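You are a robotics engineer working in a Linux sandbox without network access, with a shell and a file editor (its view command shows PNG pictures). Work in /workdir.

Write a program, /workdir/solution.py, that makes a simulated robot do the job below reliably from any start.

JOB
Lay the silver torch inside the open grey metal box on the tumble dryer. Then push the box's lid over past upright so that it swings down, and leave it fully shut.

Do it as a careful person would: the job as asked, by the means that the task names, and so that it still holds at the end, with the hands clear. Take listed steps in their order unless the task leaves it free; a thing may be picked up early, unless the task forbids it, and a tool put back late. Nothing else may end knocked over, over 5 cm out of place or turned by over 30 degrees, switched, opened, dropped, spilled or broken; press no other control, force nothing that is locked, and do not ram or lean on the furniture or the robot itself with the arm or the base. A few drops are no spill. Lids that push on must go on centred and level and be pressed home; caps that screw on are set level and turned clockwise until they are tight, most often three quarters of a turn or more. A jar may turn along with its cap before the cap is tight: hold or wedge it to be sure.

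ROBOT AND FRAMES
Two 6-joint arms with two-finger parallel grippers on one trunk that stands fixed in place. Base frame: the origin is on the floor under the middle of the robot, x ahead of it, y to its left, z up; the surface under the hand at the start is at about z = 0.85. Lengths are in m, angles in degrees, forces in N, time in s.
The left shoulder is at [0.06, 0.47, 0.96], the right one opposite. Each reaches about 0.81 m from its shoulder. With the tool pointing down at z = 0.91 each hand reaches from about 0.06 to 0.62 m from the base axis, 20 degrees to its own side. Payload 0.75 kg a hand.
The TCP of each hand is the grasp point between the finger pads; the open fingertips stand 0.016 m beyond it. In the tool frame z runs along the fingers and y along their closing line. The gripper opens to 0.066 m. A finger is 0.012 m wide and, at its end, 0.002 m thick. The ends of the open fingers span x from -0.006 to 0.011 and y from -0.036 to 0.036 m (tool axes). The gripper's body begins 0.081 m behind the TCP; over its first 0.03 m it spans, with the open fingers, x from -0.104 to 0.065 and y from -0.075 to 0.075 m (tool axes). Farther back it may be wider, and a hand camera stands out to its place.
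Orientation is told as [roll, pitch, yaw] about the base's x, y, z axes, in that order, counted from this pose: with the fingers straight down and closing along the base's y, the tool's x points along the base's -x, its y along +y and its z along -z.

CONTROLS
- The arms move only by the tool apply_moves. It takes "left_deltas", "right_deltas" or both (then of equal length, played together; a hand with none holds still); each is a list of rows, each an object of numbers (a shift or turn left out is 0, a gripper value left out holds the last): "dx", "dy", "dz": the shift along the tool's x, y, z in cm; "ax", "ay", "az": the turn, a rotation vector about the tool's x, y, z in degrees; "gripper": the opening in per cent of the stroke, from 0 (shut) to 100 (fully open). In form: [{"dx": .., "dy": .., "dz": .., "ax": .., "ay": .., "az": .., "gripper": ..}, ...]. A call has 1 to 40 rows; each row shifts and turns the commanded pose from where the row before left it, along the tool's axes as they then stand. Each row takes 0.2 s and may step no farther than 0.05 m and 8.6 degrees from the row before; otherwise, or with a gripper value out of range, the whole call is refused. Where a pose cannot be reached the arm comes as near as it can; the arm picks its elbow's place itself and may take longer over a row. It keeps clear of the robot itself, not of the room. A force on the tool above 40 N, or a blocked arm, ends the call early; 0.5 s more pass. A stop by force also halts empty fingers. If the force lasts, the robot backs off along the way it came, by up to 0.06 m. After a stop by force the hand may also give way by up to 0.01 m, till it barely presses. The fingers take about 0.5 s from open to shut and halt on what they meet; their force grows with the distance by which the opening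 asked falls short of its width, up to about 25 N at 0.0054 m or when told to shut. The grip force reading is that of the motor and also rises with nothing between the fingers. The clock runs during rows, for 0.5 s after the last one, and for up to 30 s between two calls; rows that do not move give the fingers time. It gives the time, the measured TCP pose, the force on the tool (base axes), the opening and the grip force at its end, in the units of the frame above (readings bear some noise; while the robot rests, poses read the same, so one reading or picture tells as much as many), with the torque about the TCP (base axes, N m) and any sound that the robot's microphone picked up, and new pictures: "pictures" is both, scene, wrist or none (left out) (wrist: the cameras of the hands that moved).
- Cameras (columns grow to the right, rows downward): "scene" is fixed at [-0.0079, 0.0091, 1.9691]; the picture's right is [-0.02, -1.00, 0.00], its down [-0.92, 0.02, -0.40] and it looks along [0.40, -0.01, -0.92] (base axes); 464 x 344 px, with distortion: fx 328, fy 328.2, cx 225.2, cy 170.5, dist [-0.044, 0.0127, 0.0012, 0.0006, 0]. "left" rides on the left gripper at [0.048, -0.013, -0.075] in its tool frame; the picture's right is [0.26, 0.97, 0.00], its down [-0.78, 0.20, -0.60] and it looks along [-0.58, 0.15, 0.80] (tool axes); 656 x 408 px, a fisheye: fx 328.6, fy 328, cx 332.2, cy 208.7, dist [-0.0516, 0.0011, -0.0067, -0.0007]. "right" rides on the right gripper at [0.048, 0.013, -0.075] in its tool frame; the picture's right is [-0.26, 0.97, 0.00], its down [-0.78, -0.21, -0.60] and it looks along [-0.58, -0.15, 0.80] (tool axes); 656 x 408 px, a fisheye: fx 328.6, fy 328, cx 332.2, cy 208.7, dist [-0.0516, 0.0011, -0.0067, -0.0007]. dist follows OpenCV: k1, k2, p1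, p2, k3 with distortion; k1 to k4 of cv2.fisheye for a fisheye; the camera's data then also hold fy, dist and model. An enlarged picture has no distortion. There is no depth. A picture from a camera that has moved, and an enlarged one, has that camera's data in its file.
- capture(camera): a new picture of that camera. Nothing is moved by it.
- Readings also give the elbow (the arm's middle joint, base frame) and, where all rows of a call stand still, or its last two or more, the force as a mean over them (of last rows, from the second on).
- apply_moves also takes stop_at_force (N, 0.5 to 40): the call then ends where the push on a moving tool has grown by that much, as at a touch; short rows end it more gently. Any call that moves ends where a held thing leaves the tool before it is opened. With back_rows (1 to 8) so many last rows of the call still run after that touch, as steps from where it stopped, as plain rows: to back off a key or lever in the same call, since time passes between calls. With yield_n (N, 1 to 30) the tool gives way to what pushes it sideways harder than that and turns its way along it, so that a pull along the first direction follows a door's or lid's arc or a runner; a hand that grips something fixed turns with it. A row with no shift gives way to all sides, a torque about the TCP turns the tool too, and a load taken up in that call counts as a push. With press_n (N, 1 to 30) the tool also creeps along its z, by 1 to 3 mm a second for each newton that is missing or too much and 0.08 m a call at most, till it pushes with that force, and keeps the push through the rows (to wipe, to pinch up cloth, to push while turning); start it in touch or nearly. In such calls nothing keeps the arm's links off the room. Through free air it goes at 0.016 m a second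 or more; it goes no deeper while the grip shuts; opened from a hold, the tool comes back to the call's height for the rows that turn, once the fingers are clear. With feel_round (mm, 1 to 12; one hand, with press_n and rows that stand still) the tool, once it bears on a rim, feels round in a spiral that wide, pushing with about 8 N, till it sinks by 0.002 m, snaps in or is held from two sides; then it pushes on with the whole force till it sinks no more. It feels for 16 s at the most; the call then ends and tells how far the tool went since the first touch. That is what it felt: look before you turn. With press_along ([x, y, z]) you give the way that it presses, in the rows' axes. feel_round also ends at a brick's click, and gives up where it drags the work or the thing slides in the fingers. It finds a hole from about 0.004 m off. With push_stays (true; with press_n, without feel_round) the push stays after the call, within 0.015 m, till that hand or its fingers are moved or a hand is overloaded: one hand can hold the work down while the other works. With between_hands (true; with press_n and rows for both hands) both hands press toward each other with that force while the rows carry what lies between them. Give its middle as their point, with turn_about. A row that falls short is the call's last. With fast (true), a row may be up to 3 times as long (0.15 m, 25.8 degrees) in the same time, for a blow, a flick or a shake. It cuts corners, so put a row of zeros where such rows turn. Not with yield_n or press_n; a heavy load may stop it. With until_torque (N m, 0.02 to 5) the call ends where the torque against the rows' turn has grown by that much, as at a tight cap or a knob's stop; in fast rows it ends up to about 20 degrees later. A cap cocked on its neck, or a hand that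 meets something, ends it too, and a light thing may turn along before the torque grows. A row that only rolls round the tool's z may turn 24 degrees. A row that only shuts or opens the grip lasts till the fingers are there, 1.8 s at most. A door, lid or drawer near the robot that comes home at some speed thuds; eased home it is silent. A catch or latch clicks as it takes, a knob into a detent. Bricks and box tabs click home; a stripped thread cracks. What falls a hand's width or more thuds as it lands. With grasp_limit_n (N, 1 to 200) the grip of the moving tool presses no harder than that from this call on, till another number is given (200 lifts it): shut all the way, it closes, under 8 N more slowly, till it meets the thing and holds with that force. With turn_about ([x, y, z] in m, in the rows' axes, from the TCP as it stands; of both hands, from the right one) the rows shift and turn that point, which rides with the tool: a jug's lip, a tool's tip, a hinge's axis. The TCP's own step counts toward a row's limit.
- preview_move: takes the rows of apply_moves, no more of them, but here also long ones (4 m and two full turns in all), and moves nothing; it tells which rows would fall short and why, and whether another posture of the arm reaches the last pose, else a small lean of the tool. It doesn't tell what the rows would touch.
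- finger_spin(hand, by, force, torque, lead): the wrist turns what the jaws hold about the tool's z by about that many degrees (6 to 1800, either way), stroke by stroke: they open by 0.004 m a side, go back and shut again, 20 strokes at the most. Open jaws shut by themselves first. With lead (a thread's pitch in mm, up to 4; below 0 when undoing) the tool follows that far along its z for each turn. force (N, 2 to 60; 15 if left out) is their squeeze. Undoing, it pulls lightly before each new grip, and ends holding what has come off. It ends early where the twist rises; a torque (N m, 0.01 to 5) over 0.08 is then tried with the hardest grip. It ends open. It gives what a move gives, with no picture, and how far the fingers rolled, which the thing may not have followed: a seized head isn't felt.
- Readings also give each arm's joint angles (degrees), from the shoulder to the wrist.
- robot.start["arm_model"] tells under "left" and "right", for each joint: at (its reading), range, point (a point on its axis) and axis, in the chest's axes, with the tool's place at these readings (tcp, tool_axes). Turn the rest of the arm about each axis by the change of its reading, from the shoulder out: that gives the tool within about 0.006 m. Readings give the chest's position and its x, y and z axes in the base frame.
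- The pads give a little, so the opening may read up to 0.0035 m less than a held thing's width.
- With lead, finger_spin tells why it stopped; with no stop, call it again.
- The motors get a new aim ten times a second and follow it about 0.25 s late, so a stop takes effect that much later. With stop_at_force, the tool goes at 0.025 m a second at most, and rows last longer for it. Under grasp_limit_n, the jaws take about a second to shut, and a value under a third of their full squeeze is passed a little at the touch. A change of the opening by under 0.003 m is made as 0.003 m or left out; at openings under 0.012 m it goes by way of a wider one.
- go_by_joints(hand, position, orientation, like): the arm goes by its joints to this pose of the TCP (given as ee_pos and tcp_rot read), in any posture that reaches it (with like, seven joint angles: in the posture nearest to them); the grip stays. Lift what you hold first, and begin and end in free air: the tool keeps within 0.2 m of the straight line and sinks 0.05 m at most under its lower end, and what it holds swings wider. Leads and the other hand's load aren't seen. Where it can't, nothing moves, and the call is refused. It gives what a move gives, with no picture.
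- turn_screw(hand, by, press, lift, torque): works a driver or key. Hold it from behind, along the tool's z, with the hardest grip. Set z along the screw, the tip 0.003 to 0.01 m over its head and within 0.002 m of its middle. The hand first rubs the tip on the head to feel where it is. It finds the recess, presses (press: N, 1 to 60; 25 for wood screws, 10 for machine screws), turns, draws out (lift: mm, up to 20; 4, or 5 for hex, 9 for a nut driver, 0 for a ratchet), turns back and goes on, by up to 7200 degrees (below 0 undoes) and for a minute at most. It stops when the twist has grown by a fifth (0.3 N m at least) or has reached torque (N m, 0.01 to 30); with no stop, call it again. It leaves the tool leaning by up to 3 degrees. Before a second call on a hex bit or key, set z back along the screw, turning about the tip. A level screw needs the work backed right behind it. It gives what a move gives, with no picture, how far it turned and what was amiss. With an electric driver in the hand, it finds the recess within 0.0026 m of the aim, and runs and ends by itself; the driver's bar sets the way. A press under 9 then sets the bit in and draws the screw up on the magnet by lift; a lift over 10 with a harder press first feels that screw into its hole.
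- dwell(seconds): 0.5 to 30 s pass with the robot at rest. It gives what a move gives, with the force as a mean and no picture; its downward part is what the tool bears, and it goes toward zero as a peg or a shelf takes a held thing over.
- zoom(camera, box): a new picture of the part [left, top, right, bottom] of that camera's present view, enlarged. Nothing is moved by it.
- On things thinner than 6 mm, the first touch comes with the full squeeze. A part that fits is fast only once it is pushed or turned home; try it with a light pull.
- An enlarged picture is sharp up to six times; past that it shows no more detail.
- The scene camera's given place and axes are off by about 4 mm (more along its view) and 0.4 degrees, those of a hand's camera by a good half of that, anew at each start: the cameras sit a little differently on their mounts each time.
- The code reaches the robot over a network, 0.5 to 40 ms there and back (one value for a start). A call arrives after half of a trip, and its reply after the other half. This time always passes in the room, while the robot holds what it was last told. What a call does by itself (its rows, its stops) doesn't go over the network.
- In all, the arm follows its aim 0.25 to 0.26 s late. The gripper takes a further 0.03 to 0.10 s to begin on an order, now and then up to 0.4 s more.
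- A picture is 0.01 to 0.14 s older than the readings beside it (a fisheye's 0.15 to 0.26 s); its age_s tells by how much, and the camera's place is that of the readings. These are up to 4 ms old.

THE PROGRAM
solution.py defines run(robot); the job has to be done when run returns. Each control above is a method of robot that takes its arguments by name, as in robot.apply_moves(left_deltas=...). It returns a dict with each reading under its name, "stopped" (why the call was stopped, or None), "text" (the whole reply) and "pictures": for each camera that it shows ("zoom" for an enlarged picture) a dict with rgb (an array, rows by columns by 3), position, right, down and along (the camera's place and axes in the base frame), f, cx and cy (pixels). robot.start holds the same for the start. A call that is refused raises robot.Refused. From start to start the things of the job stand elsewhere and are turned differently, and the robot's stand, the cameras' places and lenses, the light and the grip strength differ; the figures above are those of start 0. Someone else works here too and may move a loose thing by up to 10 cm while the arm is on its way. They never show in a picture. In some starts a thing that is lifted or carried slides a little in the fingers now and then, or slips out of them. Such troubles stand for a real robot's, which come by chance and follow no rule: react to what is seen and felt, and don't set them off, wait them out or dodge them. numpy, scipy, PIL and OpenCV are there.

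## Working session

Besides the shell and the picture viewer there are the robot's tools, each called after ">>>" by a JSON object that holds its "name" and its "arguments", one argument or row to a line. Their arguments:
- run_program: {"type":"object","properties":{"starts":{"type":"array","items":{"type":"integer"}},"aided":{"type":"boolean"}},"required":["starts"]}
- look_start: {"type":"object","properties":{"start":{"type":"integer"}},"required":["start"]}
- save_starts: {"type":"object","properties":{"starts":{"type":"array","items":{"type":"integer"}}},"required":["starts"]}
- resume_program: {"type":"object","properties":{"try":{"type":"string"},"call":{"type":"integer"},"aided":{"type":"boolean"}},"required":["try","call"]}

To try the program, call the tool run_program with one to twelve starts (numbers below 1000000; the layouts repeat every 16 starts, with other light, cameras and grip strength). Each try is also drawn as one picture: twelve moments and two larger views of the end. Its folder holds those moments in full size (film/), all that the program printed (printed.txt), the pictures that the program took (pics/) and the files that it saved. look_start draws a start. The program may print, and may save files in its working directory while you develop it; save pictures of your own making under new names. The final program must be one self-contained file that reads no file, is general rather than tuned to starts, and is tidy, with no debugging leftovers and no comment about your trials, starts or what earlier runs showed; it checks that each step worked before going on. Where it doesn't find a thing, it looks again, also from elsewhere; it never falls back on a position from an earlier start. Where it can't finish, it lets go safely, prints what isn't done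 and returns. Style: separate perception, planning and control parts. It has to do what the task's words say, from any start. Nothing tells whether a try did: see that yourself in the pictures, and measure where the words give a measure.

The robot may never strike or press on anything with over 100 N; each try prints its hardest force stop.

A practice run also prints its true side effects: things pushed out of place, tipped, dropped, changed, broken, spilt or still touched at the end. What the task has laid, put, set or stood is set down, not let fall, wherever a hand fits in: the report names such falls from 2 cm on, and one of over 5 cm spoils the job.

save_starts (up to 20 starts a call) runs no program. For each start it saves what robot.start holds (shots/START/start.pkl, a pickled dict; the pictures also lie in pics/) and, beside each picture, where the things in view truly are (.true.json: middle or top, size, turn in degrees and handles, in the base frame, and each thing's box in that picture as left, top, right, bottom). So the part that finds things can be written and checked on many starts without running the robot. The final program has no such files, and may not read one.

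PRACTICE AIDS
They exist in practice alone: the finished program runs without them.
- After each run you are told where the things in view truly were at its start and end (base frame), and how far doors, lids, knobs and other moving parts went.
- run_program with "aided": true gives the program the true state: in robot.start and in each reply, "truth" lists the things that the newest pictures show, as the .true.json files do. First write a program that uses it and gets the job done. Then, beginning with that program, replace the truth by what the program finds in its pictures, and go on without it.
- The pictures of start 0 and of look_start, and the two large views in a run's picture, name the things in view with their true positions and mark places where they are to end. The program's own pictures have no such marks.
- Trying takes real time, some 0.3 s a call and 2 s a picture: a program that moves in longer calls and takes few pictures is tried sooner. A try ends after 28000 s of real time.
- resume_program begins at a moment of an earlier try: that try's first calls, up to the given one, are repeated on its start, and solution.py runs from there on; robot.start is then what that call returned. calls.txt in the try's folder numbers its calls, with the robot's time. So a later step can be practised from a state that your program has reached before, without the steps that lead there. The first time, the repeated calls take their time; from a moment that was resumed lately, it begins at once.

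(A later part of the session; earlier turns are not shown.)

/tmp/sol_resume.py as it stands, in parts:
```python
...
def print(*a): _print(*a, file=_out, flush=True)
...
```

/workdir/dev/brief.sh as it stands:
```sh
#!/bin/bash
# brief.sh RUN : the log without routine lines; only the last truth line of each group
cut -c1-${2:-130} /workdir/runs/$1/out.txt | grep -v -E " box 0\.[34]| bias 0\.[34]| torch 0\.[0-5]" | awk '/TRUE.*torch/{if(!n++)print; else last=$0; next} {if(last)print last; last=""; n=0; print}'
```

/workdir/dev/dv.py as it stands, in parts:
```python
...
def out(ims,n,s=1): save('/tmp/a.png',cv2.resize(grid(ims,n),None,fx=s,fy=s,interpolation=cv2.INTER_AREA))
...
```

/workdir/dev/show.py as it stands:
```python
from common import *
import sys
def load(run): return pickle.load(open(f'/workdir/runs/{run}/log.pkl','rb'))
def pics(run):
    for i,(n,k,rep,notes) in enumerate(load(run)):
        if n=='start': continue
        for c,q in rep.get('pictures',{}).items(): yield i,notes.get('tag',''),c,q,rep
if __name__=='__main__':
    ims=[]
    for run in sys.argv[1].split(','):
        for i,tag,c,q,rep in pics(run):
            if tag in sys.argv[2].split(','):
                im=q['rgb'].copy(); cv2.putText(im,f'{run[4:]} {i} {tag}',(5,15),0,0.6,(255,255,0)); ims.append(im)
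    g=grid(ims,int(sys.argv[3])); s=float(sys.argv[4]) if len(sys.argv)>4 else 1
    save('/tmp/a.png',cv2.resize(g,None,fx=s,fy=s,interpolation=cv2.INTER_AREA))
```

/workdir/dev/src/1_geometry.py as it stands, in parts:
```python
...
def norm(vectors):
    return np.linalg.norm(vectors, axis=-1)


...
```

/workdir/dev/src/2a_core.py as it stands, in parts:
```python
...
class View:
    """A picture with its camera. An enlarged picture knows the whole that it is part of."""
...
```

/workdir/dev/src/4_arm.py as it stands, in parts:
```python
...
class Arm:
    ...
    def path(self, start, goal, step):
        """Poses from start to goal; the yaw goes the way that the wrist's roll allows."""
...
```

>>> {"name": "run_program", "arguments": {
  "starts": [1007,1008,523,526,516,520,518,519],
  "aided": true
}}

```text
start 1007: the program ran to its end; ended at 135 s after 57 calls; force stops 0; side effects: torch tipped; torch was dropped, not set down; torch was let fall 7 cm into its place; picture: runs/021_start1007/film.png
truly, at the start (base frame, m): torch middle [0.48, 0.125, 0.872], turned 176.0 degrees; cash box top [0.545, -0.059, 0.854], turned 180.0 degrees; cash box lid middle [0.545, -0.189, 0.984], turned to 105.0 degrees (shut 0.0, open 105.0); washing machine program dial middle [0.396, -0.545, 0.776], turned to -0.0 degrees (shut 0.0, open 315.0); pink towel middle [0.488, 0.845, 1.173], its own corners [[0.508, 0.708, 1.055], [0.5, 0.962, 1.061], [0.483, 0.972, 1.056], [0.476, 0.723, 1.061]], 14% lying open; washing machine soap drawer middle [0.487, -0.364, 0.77], slid to 0.0 (shut 0.0, open 0.2)
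truly, at the end (base frame, m): torch middle [0.548, -0.007, 0.904], turned 59.0 degrees; cash box top [0.545, -0.06, 0.854], turned -180.0 degrees; cash box lid middle [0.545, -0.19, 0.984], turned to 105.0 degrees (shut 0.0, open 105.0); washing machine program dial middle [0.396, -0.545, 0.776], turned to -0.0 degrees (shut 0.0, open 315.0); washing machine soap drawer middle [0.487, -0.364, 0.77], slid to 0.0 (shut 0.0, open 0.2)
truly, parts that move: cash box lid turns from 0 (shut) to 105 (open) degrees: 105 at the start, 105 to 105 on the way, 105 at the end; washing machine program dial turns from 0 (shut) to 315 (open) degrees: -0 at the start, -0 to -0 on the way, -0 at the end; washing machine soap drawer slides from 0 (shut) to 200 (open) mm: 0 at the start, 0 to 0 on the way, 0 at the end; tumble dryer power button slides from 0 (shut) to 2 (open) mm: -0 at the start, -0 to -0 on the way, -0 at the end; tumble dryer program dial turns from 0 (shut) to 315 (open) degrees: -0 at the start, -0 to -0 on the way, -0 at the end; tumble dryer start button slides from 0 (shut) to 2 (open) mm: -0 at the start, -0 to -0 on the way, -0 at the end; peg jaw turns from 0 (shut) to 14 (open) degrees: -0 at the start, -0 to -0 on the way, -0 at the end; peg jaw turns from 0 (shut) to 14 (open) degrees: -0 at the start, -0 to -0 on the way, -0 at the end

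start 1008: the program ran to its end; ended at 131 s after 63 calls; force stops 0; side effects: none; picture: runs/021_start1008/film.png
truly, at the start (base frame, m): torch middle [0.375, 0.19, 0.872], turned 84.0 degrees; cash box top [0.445, -0.059, 0.854], turned 180.0 degrees; cash box lid middle [0.445, -0.189, 0.984], turned to 105.0 degrees (shut 0.0, open 105.0); pink towel middle [0.388, 0.845, 1.173], its own corners [[0.408, 0.708, 1.055], [0.4, 0.962, 1.061], [0.383, 0.972, 1.056], [0.376, 0.723, 1.061]], 14% lying open; washing machine program dial middle [0.296, -0.545, 0.776], turned to -0.0 degrees (shut 0.0, open 315.0); washing machine soap drawer middle [0.387, -0.364, 0.77], slid to 0.0 (shut 0.0, open 0.2); tumble dryer water tank middle [0.358, 0.298, 0.768], slid to 0.0 (shut 0.0, open 0.2); clothes peg middle [0.548, 0.298, 0.855], turned -45.0 degrees; peg jaw middle [0.555, 0.3, 0.855], turned to -0.0 degrees (shut 0.0, open 14.0); laundry liquid bottle middle [0.693, -0.432, 0.97], turned -91.0 degrees; starch bottle middle [0.69, -0.524, 0.97], turned -77.0 degrees
truly, at the end (base frame, m): torch middle [0.449, -0.067, 0.876], turned -14.0 degrees; cash box lid middle [0.445, -0.056, 0.926], turned to -0.0 degrees (shut 0.0, open 105.0); pink towel middle [0.388, 0.845, 1.173], its own corners [[0.408, 0.708, 1.055], [0.4, 0.962, 1.061], [0.383, 0.972, 1.056], [0.376, 0.723, 1.061]], 14% lying open; washing machine program dial middle [0.296, -0.545, 0.776], turned to -0.0 degrees (shut 0.0, open 315.0); washing machine soap drawer middle [0.387, -0.364, 0.77], slid to 0.0 (shut 0.0, open 0.2); tumble dryer water tank middle [0.358, 0.298, 0.768], slid to 0.0 (shut 0.0, open 0.2); clothes peg middle [0.548, 0.298, 0.855],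 turned -45.0 degrees; peg jaw middle [0.555, 0.3, 0.855], turned to -0.0 degrees (shut 0.0, open 14.0); laundry liquid bottle middle [0.693, -0.432, 0.97], turned -91.0 degrees
truly, parts that move: cash box lid turns from 0 (shut) to 105 (open) degrees: 105 at the start, -0 to 105 on the way, -0 at the end; washing machine program dial turns from 0 (shut) to 315 (open) degrees: -0 at the start, -0 to -0 on the way, -0 at the end; washing machine soap drawer slides from 0 (shut) to 200 (open) mm: 0 at the start, 0 to 0 on the way, 0 at the end; tumble dryer water tank slides from 0 (shut) to 200 (open) mm: 0 at the start, 0 to 0 on the way, 0 at the end; peg jaw turns from 0 (shut) to 14 (open) degrees: -0 at the start, -0 to -0 on the way, -0 at the end; tumble dryer power button slides from 0 (shut) to 2 (open) mm: -0 at the start, -0 to -0 on the way, -0 at the end; tumble dryer program dial turns from 0 (shut) to 315 (open) degrees: -0 at the start, -0 to -0 on the way, -0 at the end; tumble dryer start button slides from 0 (shut) to 2 (open) mm: -0 at the start, -0 to -0 on the way, -0 at the end

start 523: the program ran to its end; ended at 130 s after 63 calls; force stops 0; side effects: none; picture: runs/021_start523/film.png
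truly, at the start (base frame, m): torch middle [0.469, 0.108, 0.872], turned 174.0 degrees; cash box top [0.545, -0.059, 0.854], turned 180.0 degrees; cash box lid middle [0.545, -0.189, 0.984], turned to 105.0 degrees (shut 0.0, open 105.0); washing machine program dial middle [0.396, -0.545, 0.776], turned to -0.0 degrees (shut 0.0, open 315.0); pink towel middle [0.488, 0.845, 1.173], its own corners [[0.508, 0.708, 1.055], [0.5, 0.962, 1.061], [0.483, 0.972, 1.056], [0.476, 0.723, 1.061]], 14% lying open; washing machine soap drawer middle [0.487, -0.364, 0.77], slid to 0.0 (shut 0.0, open 0.2)
truly, at the end (base frame, m): torch middle [0.508, -0.066, 0.876], turned 133.0 degrees; cash box lid middle [0.545, -0.057, 0.926], turned to -0.0 degrees (shut 0.0, open 105.0); washing machine program dial middle [0.396, -0.545, 0.776], turned to -0.0 degrees (shut 0.0, open 315.0); washing machine soap drawer middle [0.487, -0.364, 0.77], slid to 0.0 (shut 0.0, open 0.2)
truly, parts that move: cash box lid turns from 0 (shut) to 105 (open) degrees: 105 at the start, -0 to 105 on the way, -0 at the end; washing machine program dial turns from 0 (shut) to 315 (open) degrees: -0 at the start, -0 to -0 on the way, -0 at the end; washing machine soap drawer slides from 0 (shut) to 200 (open) mm: 0 at the start, 0 to 0 on the way, 0 at the end; tumble dryer power button slides from 0 (shut) to 2 (open) mm: -0 at the start, -0 to -0 on the way, -0 at the end; tumble dryer program dial turns from 0 (shut) to 315 (open) degrees: -0 at the start, -0 to -0 on the way, -0 at the end; tumble dryer start button slides from 0 (shut) to 2 (open) mm: -0 at the start, -0 to -0 on the way, -0 at the end; peg jaw turns from 0 (shut) to 14 (open) degrees: -0 at the start, -0 to -0 on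 the way, -0 at the end; peg jaw turns from 0 (shut) to 14 (open) degrees: -0 at the start, -0 to -0 on the way, -0 at the end

start 526: the program ran to its end; ended at 126 s after 62 calls; force stops 0; side effects: none; picture: runs/021_start526/film.png
truly, at the start (base frame, m): torch middle [0.487, 0.137, 0.872], turned 18.0 degrees; cash box top [0.544, -0.014, 0.854], turned 179.0 degrees; cash box lid middle [0.543, -0.144, 0.984], turned to 105.0 degrees (shut 0.0, open 105.0); washing machine program dial middle [0.396, -0.495, 0.776], turned to -0.0 degrees (shut 0.0, open 315.0); tumble dryer water tank middle [0.458, 0.348, 0.768], slid to 0.0 (shut 0.0, open 0.2)
truly, at the end (base frame, m): torch middle [0.531, -0.012, 0.876], turned -30.0 degrees; cash box lid middle [0.544, -0.012, 0.926], turned to -0.0 degrees (shut 0.0, open 105.0); washing machine program dial middle [0.396, -0.495, 0.776], turned to -0.0 degrees (shut 0.0, open 315.0); tumble dryer water tank middle [0.458, 0.348, 0.768], slid to 0.0 (shut 0.0, open 0.2)
truly, parts that move: cash box lid turns from 0 (shut) to 105 (open) degrees: 105 at the start, -0 to 105 on the way, -0 at the end; washing machine program dial turns from 0 (shut) to 315 (open) degrees: -0 at the start, -0 to -0 on the way, -0 at the end; tumble dryer water tank slides from 0 (shut) to 200 (open) mm: 0 at the start, 0 to 0 on the way, 0 at the end; tumble dryer power button slides from 0 (shut) to 2 (open) mm: -0 at the start, -0 to -0 on the way, -0 at the end; tumble dryer program dial turns from 0 (shut) to 315 (open) degrees: -0 at the start, -0 to -0 on the way, -0 at the end; tumble dryer start button slides from 0 (shut) to 2 (open) mm: -0 at the start, -0 to -0 on the way, -0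 at the end; peg jaw turns from 0 (shut) to 14 (open) degrees: -0 at the start, -0 to -0 on the way, -0 at the end; peg jaw turns from 0 (shut) to 14 (open) degrees: -0 at the start, -0 to -0 on the way, -0 at the end

start 516: the program ran to its end; ended at 126 s after 62 calls; force stops 0; side effects: none; picture: runs/021_start516/film.png
truly, at the start (base frame, m): torch middle [0.395, 0.092, 0.872], turned 60.0 degrees; cash box top [0.495, -0.059, 0.854], turned 180.0 degrees; cash box lid middle [0.495, -0.189, 0.984], turned to 105.0 degrees (shut 0.0, open 105.0); washing machine program dial middle [0.346, -0.545, 0.776], turned to -0.0 degrees (shut 0.0, open 315.0); pink towel middle [0.438, 0.845, 1.173], its own corners [[0.458, 0.708, 1.055], [0.45, 0.962, 1.061], [0.433, 0.972, 1.056], [0.426, 0.723, 1.061]], 14% lying open; washing machine soap drawer middle [0.437, -0.364, 0.77], slid to 0.0 (shut 0.0, open 0.2); tumble dryer water tank middle [0.408, 0.298, 0.768], slid to 0.0 (shut 0.0, open 0.2)
truly, at the end (base frame, m): torch middle [0.509, -0.075, 0.876], turned 152.0 degrees; cash box lid middle [0.495, -0.056, 0.926], turned to -0.0 degrees (shut 0.0, open 105.0); washing machine program dial middle [0.346, -0.545, 0.776], turned to -0.0 degrees (shut 0.0, open 315.0); washing machine soap drawer middle [0.437, -0.364, 0.77], slid to 0.0 (shut 0.0, open 0.2); tumble dryer water tank middle [0.408, 0.298, 0.768], slid to 0.0 (shut 0.0, open 0.2)
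truly, parts that move: cash box lid turns from 0 (shut) to 105 (open) degrees: 105 at the start, -0 to 105 on the way, -0 at the end; washing machine program dial turns from 0 (shut) to 315 (open) degrees: -0 at the start, -0 to -0 on the way, -0 at the end; washing machine soap drawer slides from 0 (shut) to 200 (open) mm: 0 at the start, 0 to 0 on the way, 0 at the end; tumble dryer water tank slides from 0 (shut) to 200 (open) mm: 0 at the start, 0 to 0 on the way, 0 at the end; tumble dryer program dial turns from 0 (shut) to 315 (open) degrees: -0 at the start, -0 to -0 on the way, -0 at the end; tumble dryer power button slides from 0 (shut) to 2 (open) mm: -0 at the start, -0 to -0 on the way, -0 at the end; peg jaw turns from 0 (shut) to 14 (open) degrees: -0 at the start, -0 to -0 on the way, -0 at the end; tumble dryer start button slides from 0 (shut) to 2 (open) mm: -0 at the start, -0 to -0 on the way, -0 at the end

start 520: the program ran to its end; ended at 134 s after 62 calls; force stops 0; side effects: none; picture: runs/021_start520/film.png
truly, at the start (base frame, m): torch middle [0.396, 0.131, 0.872], turned -129.0 degrees; cash box top [0.495, -0.059, 0.854], turned 180.0 degrees; cash box lid middle [0.495, -0.189, 0.984], turned to 105.0 degrees (shut 0.0, open 105.0); washing machine program dial middle [0.346, -0.545, 0.776], turned to -0.0 degrees (shut 0.0, open 315.0); pink towel middle [0.438, 0.845, 1.173], its own corners [[0.458, 0.708, 1.055], [0.45, 0.962, 1.061], [0.433, 0.972, 1.056], [0.426, 0.723, 1.061]], 14% lying open; washing machine soap drawer middle [0.437, -0.364, 0.77], slid to 0.0 (shut 0.0, open 0.2); tumble dryer water tank middle [0.408, 0.298, 0.768], slid to 0.0 (shut 0.0, open 0.2)
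truly, at the end (base frame, m): torch middle [0.512, -0.077, 0.876], turned -25.0 degrees; cash box lid middle [0.495, -0.057, 0.926], turned to -0.0 degrees (shut 0.0, open 105.0); washing machine program dial middle [0.346, -0.545, 0.776], turned to -0.0 degrees (shut 0.0, open 315.0); washing machine soap drawer middle [0.437, -0.364, 0.77], slid to 0.0 (shut 0.0, open 0.2); tumble dryer water tank middle [0.408, 0.298, 0.768], slid to 0.0 (shut 0.0, open 0.2)
truly, parts that move: cash box lid turns from 0 (shut) to 105 (open) degrees: 105 at the start, -0 to 105 on the way, -0 at the end; washing machine program dial turns from 0 (shut) to 315 (open) degrees: -0 at the start, -0 to -0 on the way, -0 at the end; washing machine soap drawer slides from 0 (shut) to 200 (open) mm: 0 at the start, 0 to 0 on the way, 0 at the end; tumble dryer water tank slides from 0 (shut) to 200 (open) mm: 0 at the start, 0 to 0 on the way, 0 at the end; tumble dryer power button slides from 0 (shut) to 2 (open) mm: -0 at the start, -0 to -0 on the way, -0 at the end; tumble dryer program dial turns from 0 (shut) to 315 (open) degrees: -0 at the start, -0 to -0 on the way, -0 at the end; tumble dryer start button slides from 0 (shut) to 2 (open) mm: -0 at the start, -0 to -0 on the way, -0 at the end; peg jaw turns from 0 (shut) to 14 (open) degrees: -0 at the start, -0 to -0 on the way, -0 at the end

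start 518: the program ran to its end; ended at 288 s after 102 calls; force stops 0; side effects: none; picture: runs/021_start518/film.png
truly, at the start (base frame, m): torch middle [0.482, 0.311, 0.872], turned 36.0 degrees; cash box top [0.545, -0.009, 0.854], turned 180.0 degrees; cash box lid middle [0.545, -0.139, 0.984], turned to 105.0 degrees (shut 0.0, open 105.0); washing machine program dial middle [0.396, -0.495, 0.776], turned to -0.0 degrees (shut 0.0, open 315.0); tumble dryer water tank middle [0.458, 0.348, 0.768], slid to 0.0 (shut 0.0, open 0.2)
truly, at the end (base frame, m): torch middle [0.549, -0.016, 0.873], turned -25.0 degrees; cash box lid middle [0.545, -0.004, 0.926], turned to -0.0 degrees (shut 0.0, open 105.0); washing machine program dial middle [0.396, -0.495, 0.776], turned to -0.0 degrees (shut 0.0, open 315.0); tumble dryer water tank middle [0.458, 0.348, 0.768], slid to 0.0 (shut 0.0, open 0.2)
truly, parts that move: cash box lid turns from 0 (shut) to 105 (open) degrees: 105 at the start, -0 to 105 on the way, -0 at the end; washing machine program dial turns from 0 (shut) to 315 (open) degrees: -0 at the start, -0 to -0 on the way, -0 at the end; tumble dryer water tank slides from 0 (shut) to 200 (open) mm: 0 at the start, 0 to 0 on the way, 0 at the end; tumble dryer power button slides from 0 (shut) to 2 (open) mm: -0 at the start, -0 to -0 on the way, -0 at the end; tumble dryer program dial turns from 0 (shut) to 315 (open) degrees: -0 at the start, -0 to -0 on the way, -0 at the end; tumble dryer start button slides from 0 (shut) to 2 (open) mm: -0 at the start, -0 to -0 on the way, -0 at the end; peg jaw turns from 0 (shut) to 14 (open) degrees: -0 at the start, -0 to -0 on the way, -0 at the end; peg jaw turns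 from 0 (shut) to 14 (open) degrees: -0 at the start, -0 to -0 on the way, -0 at the end

start 519: the program ran to its end; ended at 131 s after 61 calls; force stops 0; side effects: none; picture: runs/021_start519/film.png
truly, at the start (base frame, m): torch middle [0.371, 0.283, 0.872], turned -160.0 degrees; cash box top [0.445, 0.041, 0.854], turned 180.0 degrees; cash box lid middle [0.445, -0.089, 0.984], turned to 105.0 degrees (shut 0.0, open 105.0); washing machine program dial middle [0.296, -0.445, 0.776], turned to -0.0 degrees (shut 0.0, open 315.0); clothes peg middle [0.548, 0.398, 0.855], turned -45.0 degrees; tumble dryer water tank middle [0.358, 0.398, 0.768], slid to 0.0 (shut 0.0, open 0.2); peg jaw middle [0.555, 0.4, 0.855], turned to -0.0 degrees (shut 0.0, open 14.0); clothes peg middle [0.592, 0.379, 0.855], turned -70.0 degrees; peg jaw middle [0.6, 0.378, 0.855], turned to -0.0 degrees (shut 0.0, open 14.0); washing machine soap drawer middle [0.387, -0.264, 0.77], slid to 0.0 (shut 0.0, open 0.2); starch bottle middle [0.69, -0.424, 0.97], turned -77.0 degrees
truly, at the end (base frame, m): torch middle [0.448, 0.05, 0.876], turned -1.0 degrees; cash box lid middle [0.445, 0.044, 0.926], turned to -0.0 degrees (shut 0.0, open 105.0); washing machine program dial middle [0.296, -0.445, 0.776], turned to -0.0 degrees (shut 0.0, open 315.0); clothes peg middle [0.548, 0.398, 0.855], turned -45.0 degrees; tumble dryer water tank middle [0.358, 0.398, 0.768], slid to 0.0 (shut 0.0, open 0.2); peg jaw middle [0.555, 0.4, 0.855], turned to -0.0 degrees (shut 0.0, open 14.0); clothes peg middle [0.592, 0.379, 0.855], turned -70.0 degrees; peg jaw middle [0.6, 0.378, 0.855], turned to -0.0 degrees (shut 0.0, open 14.0); washing machine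 soap drawer middle [0.387, -0.264, 0.77], slid to 0.0 (shut 0.0, open 0.2); starch bottle middle [0.69, -0.424, 0.97], turned -77.0 degrees
truly, parts that move: cash box lid turns from 0 (shut) to 105 (open) degrees: 105 at the start, -0 to 105 on the way, -0 at the end; washing machine program dial turns from 0 (shut) to 315 (open) degrees: -0 at the start, -0 to -0 on the way, -0 at the end; tumble dryer water tank slides from 0 (shut) to 200 (open) mm: 0 at the start, 0 to 0 on the way, 0 at the end; peg jaw turns from 0 (shut) to 14 (open) degrees: -0 at the start, -0 to -0 on the way, -0 at the end; peg jaw turns from 0 (shut) to 14 (open) degrees: -0 at the start, -0 to -0 on the way, -0 at the end; washing machine soap drawer slides from 0 (shut) to 200 (open) mm: 0 at the start, 0 to 0 on the way, 0 at the end; tumble dryer power button slides from 0 (shut) to 2 (open) mm: -0 at the start, -0 to -0 on the way, -0 at the end; tumble dryer program dial turns from 0 (shut) to 315 (open) degrees: -0 at the start, -0 to -0 on the way, -0 at the end
```

```bash
cd /workdir; for s in 1007 518; do echo "== $s"; bash dev/brief.sh 021_start$s 120; done; for s in 1008 523 526 516 520 519; do echo "== $s"; grep -E "plan|gripped|by hand 6| lay |down|TRUE.*torch.*0\.9[5-9]|TRUE.*torch.*, 1\.0[0-9]*, " runs/021_start$s/out.txt | cut -c1-100; done
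```

```text
== 1007
      TRUE 0 torch [0.48, 0.125, 0.872, 176.0, 0.0]
      TRUE 0 cash box [0.545, -0.059, 0.854, 180.0, 0.0]
  4 torch 1.3 [0.482 0.119 176.0] -17.2 0.869 at [0.480 0.118 0.869]
  5 plan 0.0128 [-4.3 34.5 4.5] 1
 15 by hand 7 0.764 True [-2.0 -6.7 0.3 -0.7 -0.7 -0.9 -1.1]
      TRUE 16 torch [0.545, 0.065, 0.872, 179.0, 0.0]
 17 by hand 7 0.161 True [-0.7 -8.0 -3.0 0.6 -1.5 -1.4 -1.0]
Looking again, as the hand's camera does not show the torch where it was.
 24 torch 1.55 [0.547 0.060 179.6] -19.2 0.869 at [0.528 0.076 0.869]
 25 plan -0.0113 [-0.4 31.4 -1.3] 1
 35 by hand 7 0.813 True [0.0 -6.3 -0.4 -0.7 -0.8 -0.7 0.7]
 37 by hand 7 0.811 True [0.7 -4.9 -0.5 -1.6 -0.5 -0.5 -0.0]
      TRUE 39 cash box [0.545, -0.059, 0.854, -180.0, 0.0]
 40 grasp [1.4 3.3 0.2] 1.31 0.0468
      TRUE 41 torch [0.545, 0.073, 0.872, -178.0, 1.0]
 42 gripped [1.7 3.3 -0.6] 0.0291 22.3
 43 by hand 6 0.863 True [5.8 0.0 1.3 2.0 -0.8 2.6]
      TRUE 44 torch [0.531, 0.065, 0.873, -178.0, 1.0]
      TRUE 45 torch [0.531, 0.058, 0.97, 179.0, 6.0]
   ! 46 107.1 stopped in row 5 (left hand): the held thing left the tool; the commanded pose is now the measured one [] 
      TRUE 46 torch [0.548, -0.007, 0.904, 59.0, 87.0]
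Looking again, as the torch is not between the fingers.
 54 torch 1.36 [0.544 -0.014 56.0] 87.3 0.905 at [0.580 -0.000 0.869]
 55 torch 1.36 [0.543 -0.014 56.2] 85.6 0.905 at [0.544 -0.014 0.905]
 56 plan -0.398 [-132.2 4.7 18.2] 1
Stopped, as the hand could not get the torch into the box.
Not done: the torch is not laid in the box; the lid is not shut.
== 518
      TRUE 0 torch [0.482, 0.311, 0.872, 36.0, 0.0]
      TRUE 0 cash box [0.545, -0.009, 0.854, 180.0, 0.0]
  4 torch 1.06 [0.476 0.314 38.3] -21.3 0.869 at [0.478 0.318 0.869]
  5 plan 0.035 [38.3 33.7 0.4] 1
 15 by hand 7 0.887 True [-13.0 -3.9 3.2 -1.7 -0.2 -0.3 3.6]
      TRUE 16 torch [0.496, 0.256, 0.869, 27.0, 72.0]
 17 by hand 7 0.161 True [-14.3 0.7 -2.6 -2.2 -3.7 -0.6 3.9]
Looking again, as the hand's camera does not show the torch where it was.
 24 torch 0.881 [0.486 0.253 31.8] -42.9 0.869 at [0.504 0.296 0.869]
 25 torch 0.829 [0.500 0.253 -152.7] 177 0.869 at [0.424 0.236 0.869]
 26 torch 0.956 [0.511 0.263 31.3] -174 0.869 at [0.564 0.376 0.869]
 27 plan 0.035 [31.3 33.7 0.4] 1
 37 by hand 7 0.514 False [1.5 0.6 1.9 -0.2 -3.4 -1.1 5.1]
 39 by hand 7 0.506 False [5.2 2.6 3.2 -1.2 -1.7 -0.7 9.2]
 41 grasp [0.843 -0.853 2.9] 2.94 0.0581
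      TRUE 42 torch [0.497, 0.254, 0.869, 27.0, 72.0]
 43 gripped [1.3 -0.8 2.6] 0.0283 32.7
 44 by hand 6 0.443 False [1.9 2.3 2.5 1.4 0.5 -0.5]
      TRUE 45 torch [0.495, 0.256, 0.869, 27.0, 71.0]
      TRUE 47 torch [0.546, -0.014, 1.006, -24.0, 78.0]
 49 box 0.249 [0.541 -0.006 -0.004]
 50 by hand 6 0.391 False [1.5 -0.8 -0.7 6.6 -0.5 -0.2]
 50 lay 0.0253 [-19.4 34.8 -4.1]
      TRUE 51 torch [0.547, -0.017, 1.005, -25.0, 77.0]
      TRUE 60 torch [0.55, -0.018, 0.873, -25.0, 74.0]
 60 down -18 14.1 0.0273
      TRUE 62 torch [0.549, -0.015, 0.873, -25.0, 72.0]
      TRUE 65 cash box [0.545, -0.005, 0.854, -180.0, 0.0]
 69 torch 0.843 [0.543 -0.012 -21.2] -70.9 0.873 at [0.584 -0.040 0.869]
 72 torch 0.601 [0.325 -0.325 106.0] -57 0.869 at [0.309 -0.276 0.869]
 80 torch 0.702 [0.306 0.009 -110.0] 51.9 0.869 at [0.316 0.111 0.869]
 81 torch 0.649 [0.559 -0.001 175.1] -171 0.873 at [0.403 0.119 0.869]
 85 torch 0.885 [0.543 -0.013 -20.5] -71.3 0.873 at [0.576 -0.032 0.869]
 87 torch 0.996 [0.560 -0.011 173.1] 25.2 0.873 at [0.480 0.004 0.869]
 92 open lid 0.357
   ! 97 280.5 None ['heard: click'] ['move', '<genexpr>', 'travel', 'push_lid']
102 open lid 0.147
The torch is in the box and the lid is shut.
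== 1008
  5 plan 0.0359 [84.1 28.4 -0.0] 1
 23 gripped [1.5 -0.7 -0.6] 0.029 25.4
 24 by hand 6 0.75 True [-2.4 -0.7 0.4 2.0 1.0 1.2]
      TRUE 26 torch [0.375, 0.189, 0.988, 85.0, 6.0]
      TRUE 27 torch [0.438, -0.074, 1.003, -22.0, 8.0]
 30 by hand 6 0.717 True [9.8 1.0 -1.7 12.9 1.8 0.6]
 30 lay 0.0274 [-16.2 32.1 -4.1]
      TRUE 31 torch [0.444, -0.072, 1.003, -18.0, 10.0]
 39 down -11 14 0.0281
== 523
  7 plan 0.0126 [-6.1 34.6 4.6] 1
 23 gripped [1.9 1.3 1.0] 0.029 33.1
 24 by hand 6 0.803 True [4.5 1.3 -0.1 0.0 0.4 0.1]
      TRUE 26 torch [0.469, 0.108, 0.977, 174.0, 2.0]
      TRUE 27 torch [0.512, -0.053, 1.005, 140.0, 13.0]
 30 by hand 6 0.941 True [-0.362 -0.680 -0.366 -0.387 1.1 0.399]
 30 lay 0.00779 [-49.0 34.5 -0.9]
      TRUE 31 torch [0.504, -0.063, 1.005, 131.0, 13.0]
 40 down -18 17.9 0.0288
== 526
  5 plan 0.0183 [17.7 25.8 -13.7] 1
 21 gripped [-0.7 3.8 0.5] 0.0284 33.7
 22 by hand 6 0.771 True [-1.5 1.6 4.3 -12.5 2.3 -1.1]
      TRUE 24 torch [0.485, 0.134, 0.973, 17.0, 4.0]
      TRUE 25 torch [0.522, -0.011, 1.01, -38.0, 20.0]
 28 by hand 6 0.738 True [1.2 -0.6 -1.0 1.8 1.9 1.2]
 28 lay 0.0199 [-30.8 31.3 -1.2]
      TRUE 29 torch [0.524, -0.019, 1.008, -34.0, 17.0]
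 38 down -18 18.7 0.0281
== 516
  6 plan 0.0252 [-119.2 38.7 -2.8] 1
 22 gripped [1.5 1.8 1.1] 0.0289 23.1
      TRUE 25 torch [0.394, 0.092, 0.99, 60.0, 3.0]
      TRUE 26 torch [0.504, -0.075, 1.005, 149.0, 10.0]
 29 lay 0.0203 [-26.3 39.4 -2.5]
 38 down -11 12.1 0.0285
== 520
  5 plan 0.0287 [-128.5 41.0 -1.1] 1
 21 gripped [3.3 1.4 2.7] 0.0292 32.9
 22 by hand 6 0.735 False [-2.7 1.6 -2.0 2.2 -0.4 -0.6]
      TRUE 24 torch [0.394, 0.131, 0.986, -131.0, 11.0]
      TRUE 25 torch [0.508, -0.07, 1.003, -30.0, 20.0]
 28 by hand 6 0.679 False [-0.897 -0.157 -3.5 -9.3 2.8 2.3]
 28 lay 0.0234 [-22.8 44.7 -0.7]
      TRUE 29 torch [0.513, -0.072, 1.007, -28.0, 20.0]
 37 down -11 12.3 0.0281
== 519
  5 plan 0.0367 [-160.2 17.9 0.0] 1
 21 gripped [2.9 1.9 2.4] 0.0293 28.3
 22 by hand 6 0.913 True [2.7 -1.4 -1.7 -0.6 -1.1 0.2]
      TRUE 24 torch [0.37, 0.286, 0.988, -158.0, 1.0]
      TRUE 25 torch [0.445, 0.049, 1.007, -1.0, 5.0]
 28 by hand 6 0.934 True [-0.755 0.804 2.0 3.9 1.6 -0.293]
 28 lay 0.0284 [-0.0 18.5 -0.5]
      TRUE 29 torch [0.446, 0.049, 1.005, 0.0, 6.0]
 37 down -11 13.7 0.0282
```

View /workdir/runs/021_start1007/film.png

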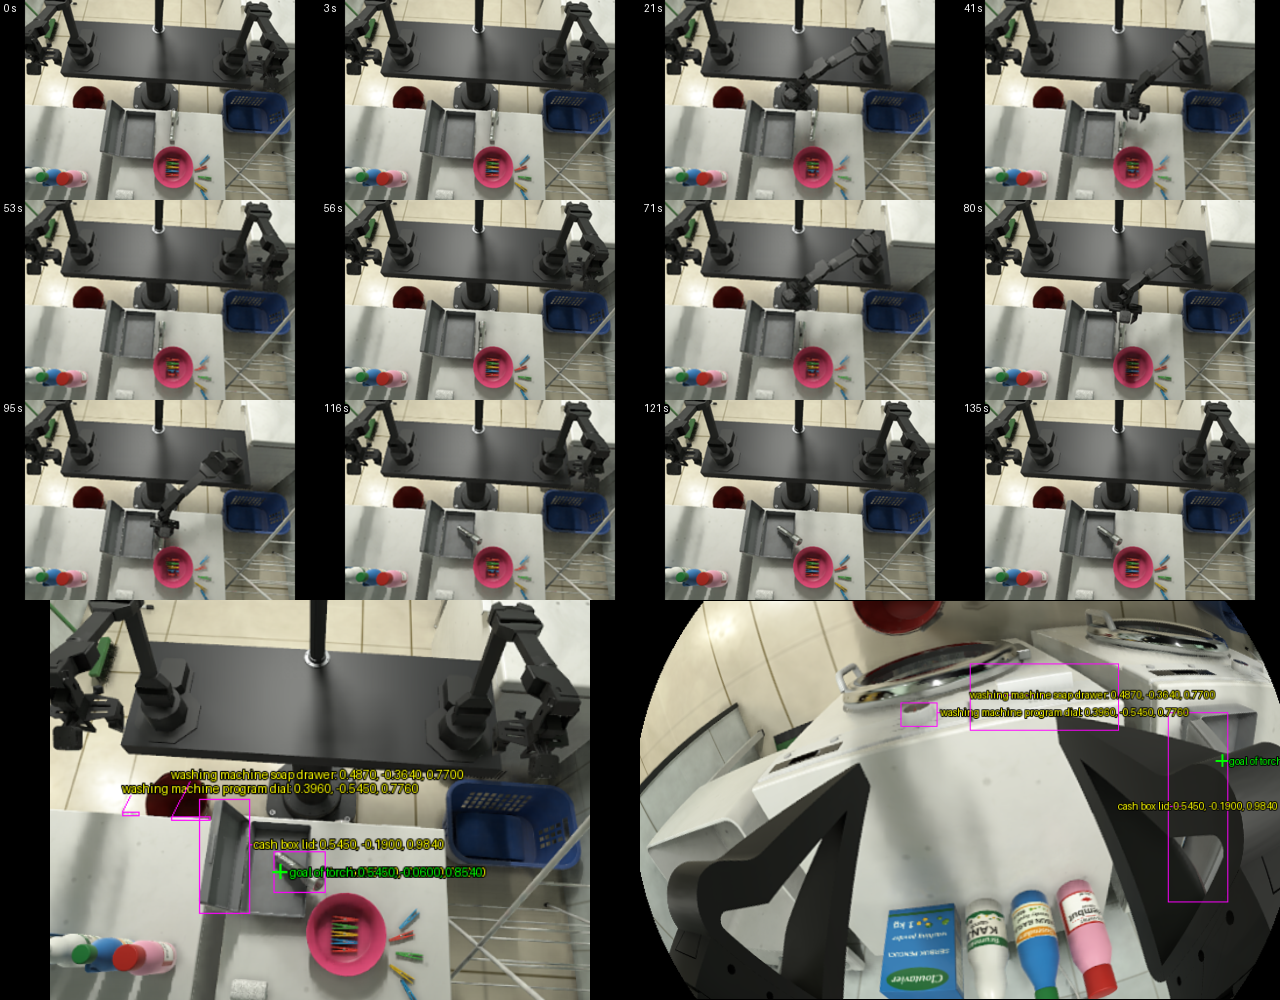

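```bash
cd /workdir/dev; cat > t40.py <<'E'
import os,re,numpy as np,sys
lo=sys.argv[1] if len(sys.argv)>1 else '013'
n=0
for r in sorted(os.listdir('../runs')):
    p=f'../runs/{r}/out.txt'
    if r<lo or not os.path.exists(p) or r.startswith('020'): continue
    T=None; block=[]
    for l in list(open(p))+['  0 plan']:
        m=re.match(r'\s+TRUE \d+ torch \[(.*)\]',l)
        if m: T=np.array(eval(m[1])); continue
        m=re.match(r'\s*(\d+) torch (\S+) \[(.*?)\] (\S+)',l)
        if m: block.append((float(m[2]),[float(x) for x in m[3].split()],float(m[4]),int(m[1]),T)); continue
        if block and re.match(r'\s*\d+ (plan|open lid)',l):
            b=max(block,key=lambda b:b[0]); T0=b[4]; e=np.array(b[1][:2])-T0[:2]; h=(b[1][2]-T0[3]+180)%360-180; n+=1
            if np.linalg.norm(e)>0.013 or abs(h)>5 or len(block)>3: print(r,b[3],'match',b[0],'err',np.round(1000*e),round(h),'roll',b[2],'true tilt',T0[4],'tries',len(block),l.split()[1])
            block=[]
print(n)
E
python t40.py
```

```text
013_start208 65 match 0.509 err [ 53. 102.] 10 roll -37.8 true tilt 0.0 tries 1 plan
013_start301 29 match 1.21 err [-5. -1.] 0 roll -22.2 true tilt 0.0 tries 4 plan
013_start301 92 match 0.367 err [29. 79.] -3 roll 123.0 true tilt 0.0 tries 1 plan
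013_start307 66 match 0.454 err [20. 75.] 0 roll -127.0 true tilt 0.0 tries 1 plan
013_start310 49 match 1.03 err [-9. 10.] 1 roll -15.0 true tilt 0.0 tries 2 open
013_start310 66 match 0.489 err [-117.   28.] -66 roll 126.0 true tilt 0.0 tries 1 plan
014_start208 66 match 0.508 err [ 46. 106.] 13 roll -37.6 true tilt 0.0 tries 1 plan
016_start403 8 match 1.09 err [-3.  3.] 0 roll -18.2 true tilt 0.0 tries 5 plan
016_start403 60 match 0.79 err [-1.  5.] 2 roll 164.0 true tilt 143.0 tries 7 plan
016_start403 111 match 0.787 err [-2.  8.] 2 roll -160.0 true tilt 143.0 tries 7 open
016_start406 4 match 1.23 err [  7. -15.] 0 roll -19.5 true tilt 0.0 tries 1 plan
016_start406 33 match 0.825 err [  5. -14.] 2 roll -176.0 true tilt 143.0 tries 5 plan
016_start406 66 match 0.888 err [6. 4.] -2 roll -37.6 true tilt 143.0 tries 7 plan
016_start406 105 match 0.885 err [  5. -13.] 1 roll 177.0 true tilt 143.0 tries 6 plan
016_start406 151 match 0.915 err [  5. -12.] 2 roll 177.0 true tilt 142.0 tries 2 open
016_start409 55 match 0.777 err [-5.  0.] -7 roll 175.0 true tilt 108.0 tries 43 plan
016_start409 131 match 0.759 err [-4.  1.] -2 roll 93.4 true tilt 108.0 tries 44 open
016_start413 34 match 0.796 err [-134.   26.] -82 roll 31.3 true tilt 143.0 tries 8 plan
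016_start413 71 match 0.828 err [-136.   61.] -85 roll 29.6 true tilt 143.0 tries 7 plan
016_start413 100 match 0.795 err [-136.   61.] -85 roll 29.0 true tilt 143.0 tries 16 plan
016_start413 135 match 0.847 err [-137.   61.] -85 roll 29.4 true tilt 143.0 tries 15 plan
016_start413 167 match 0.816 err [-134.   58.] -88 roll 40.4 true tilt 143.0 tries 16 plan
016_start413 195 match 0.802 err [-136.   47.] 96 roll -32.0 true tilt 143.0 tries 6 plan
016_start420 35 match 0.835 err [4. 1.] 1 roll -173.0 true tilt 143.0 tries 7 plan
016_start427 32 match 0.787 err [-1.  3.] 4 roll -76.9 true tilt 72.0 tries 5 plan
016_start427 62 match 0.809 err [0. 3.] 3 roll -77.5 true tilt 72.0 tries 4 plan
016_start427 114 match 0.799 err [3. 4.] 1 roll -88.7 true tilt 72.0 tries 6 open
016_start435 102 match 0.843 err [3. 4.] 2 roll -175.0 true tilt 108.0 tries 7 open
017_start406 4 match 1.23 err [  7. -15.] 0 roll -19.5 true tilt 0.0 tries 1 plan
017_start406 24 match 1.18 err [  6. -14.] 4 roll -26.0 true tilt 36.0 tries 2 plan
017_start406 56 match 1.07 err [  5. -21.] 3 roll -75.8 true tilt 108.0 tries 4 plan
017_start406 81 match 1.07 err [  4. -21.] 3 roll -76.1 true tilt 108.0 tries 3 plan
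017_start406 127 match 1.13 err [  4. -14.] 2 roll -97.7 true tilt 108.0 tries 3 open
017_start409 81 match 0.991 err [-5. -2.] -4 roll 94.6 true tilt 142.0 tries 4 open
017_start415 79 match 1.25 err [ 1. -5.] 0 roll -50.6 true tilt 36.0 tries 4 open
021_start518 26 match 0.956 err [15.  7.] 4 roll -174.0 true tilt 72.0 tries 3 plan
021_start518 87 match 0.996 err [11.  4.] -162 roll 25.2 true tilt 72.0 tries 18 open
109
```

```bash
cd /workdir/dev; cat > t41.py <<'E'
from dv import *
L=load('021_start518'); ims=[]
for i in (24,26,69,87):
    v=View(L[i][2]['pictures']['zoom']); ims.append(v.rgb)
print([m.shape for m in ims])
ims=[cv2.resize(m,(560,420)) for m in ims]
out(ims,2)
E
python t41.py
```

```text
[(348, 464, 3), (348, 464, 3), (348, 464, 3), (348, 464, 3)]
```

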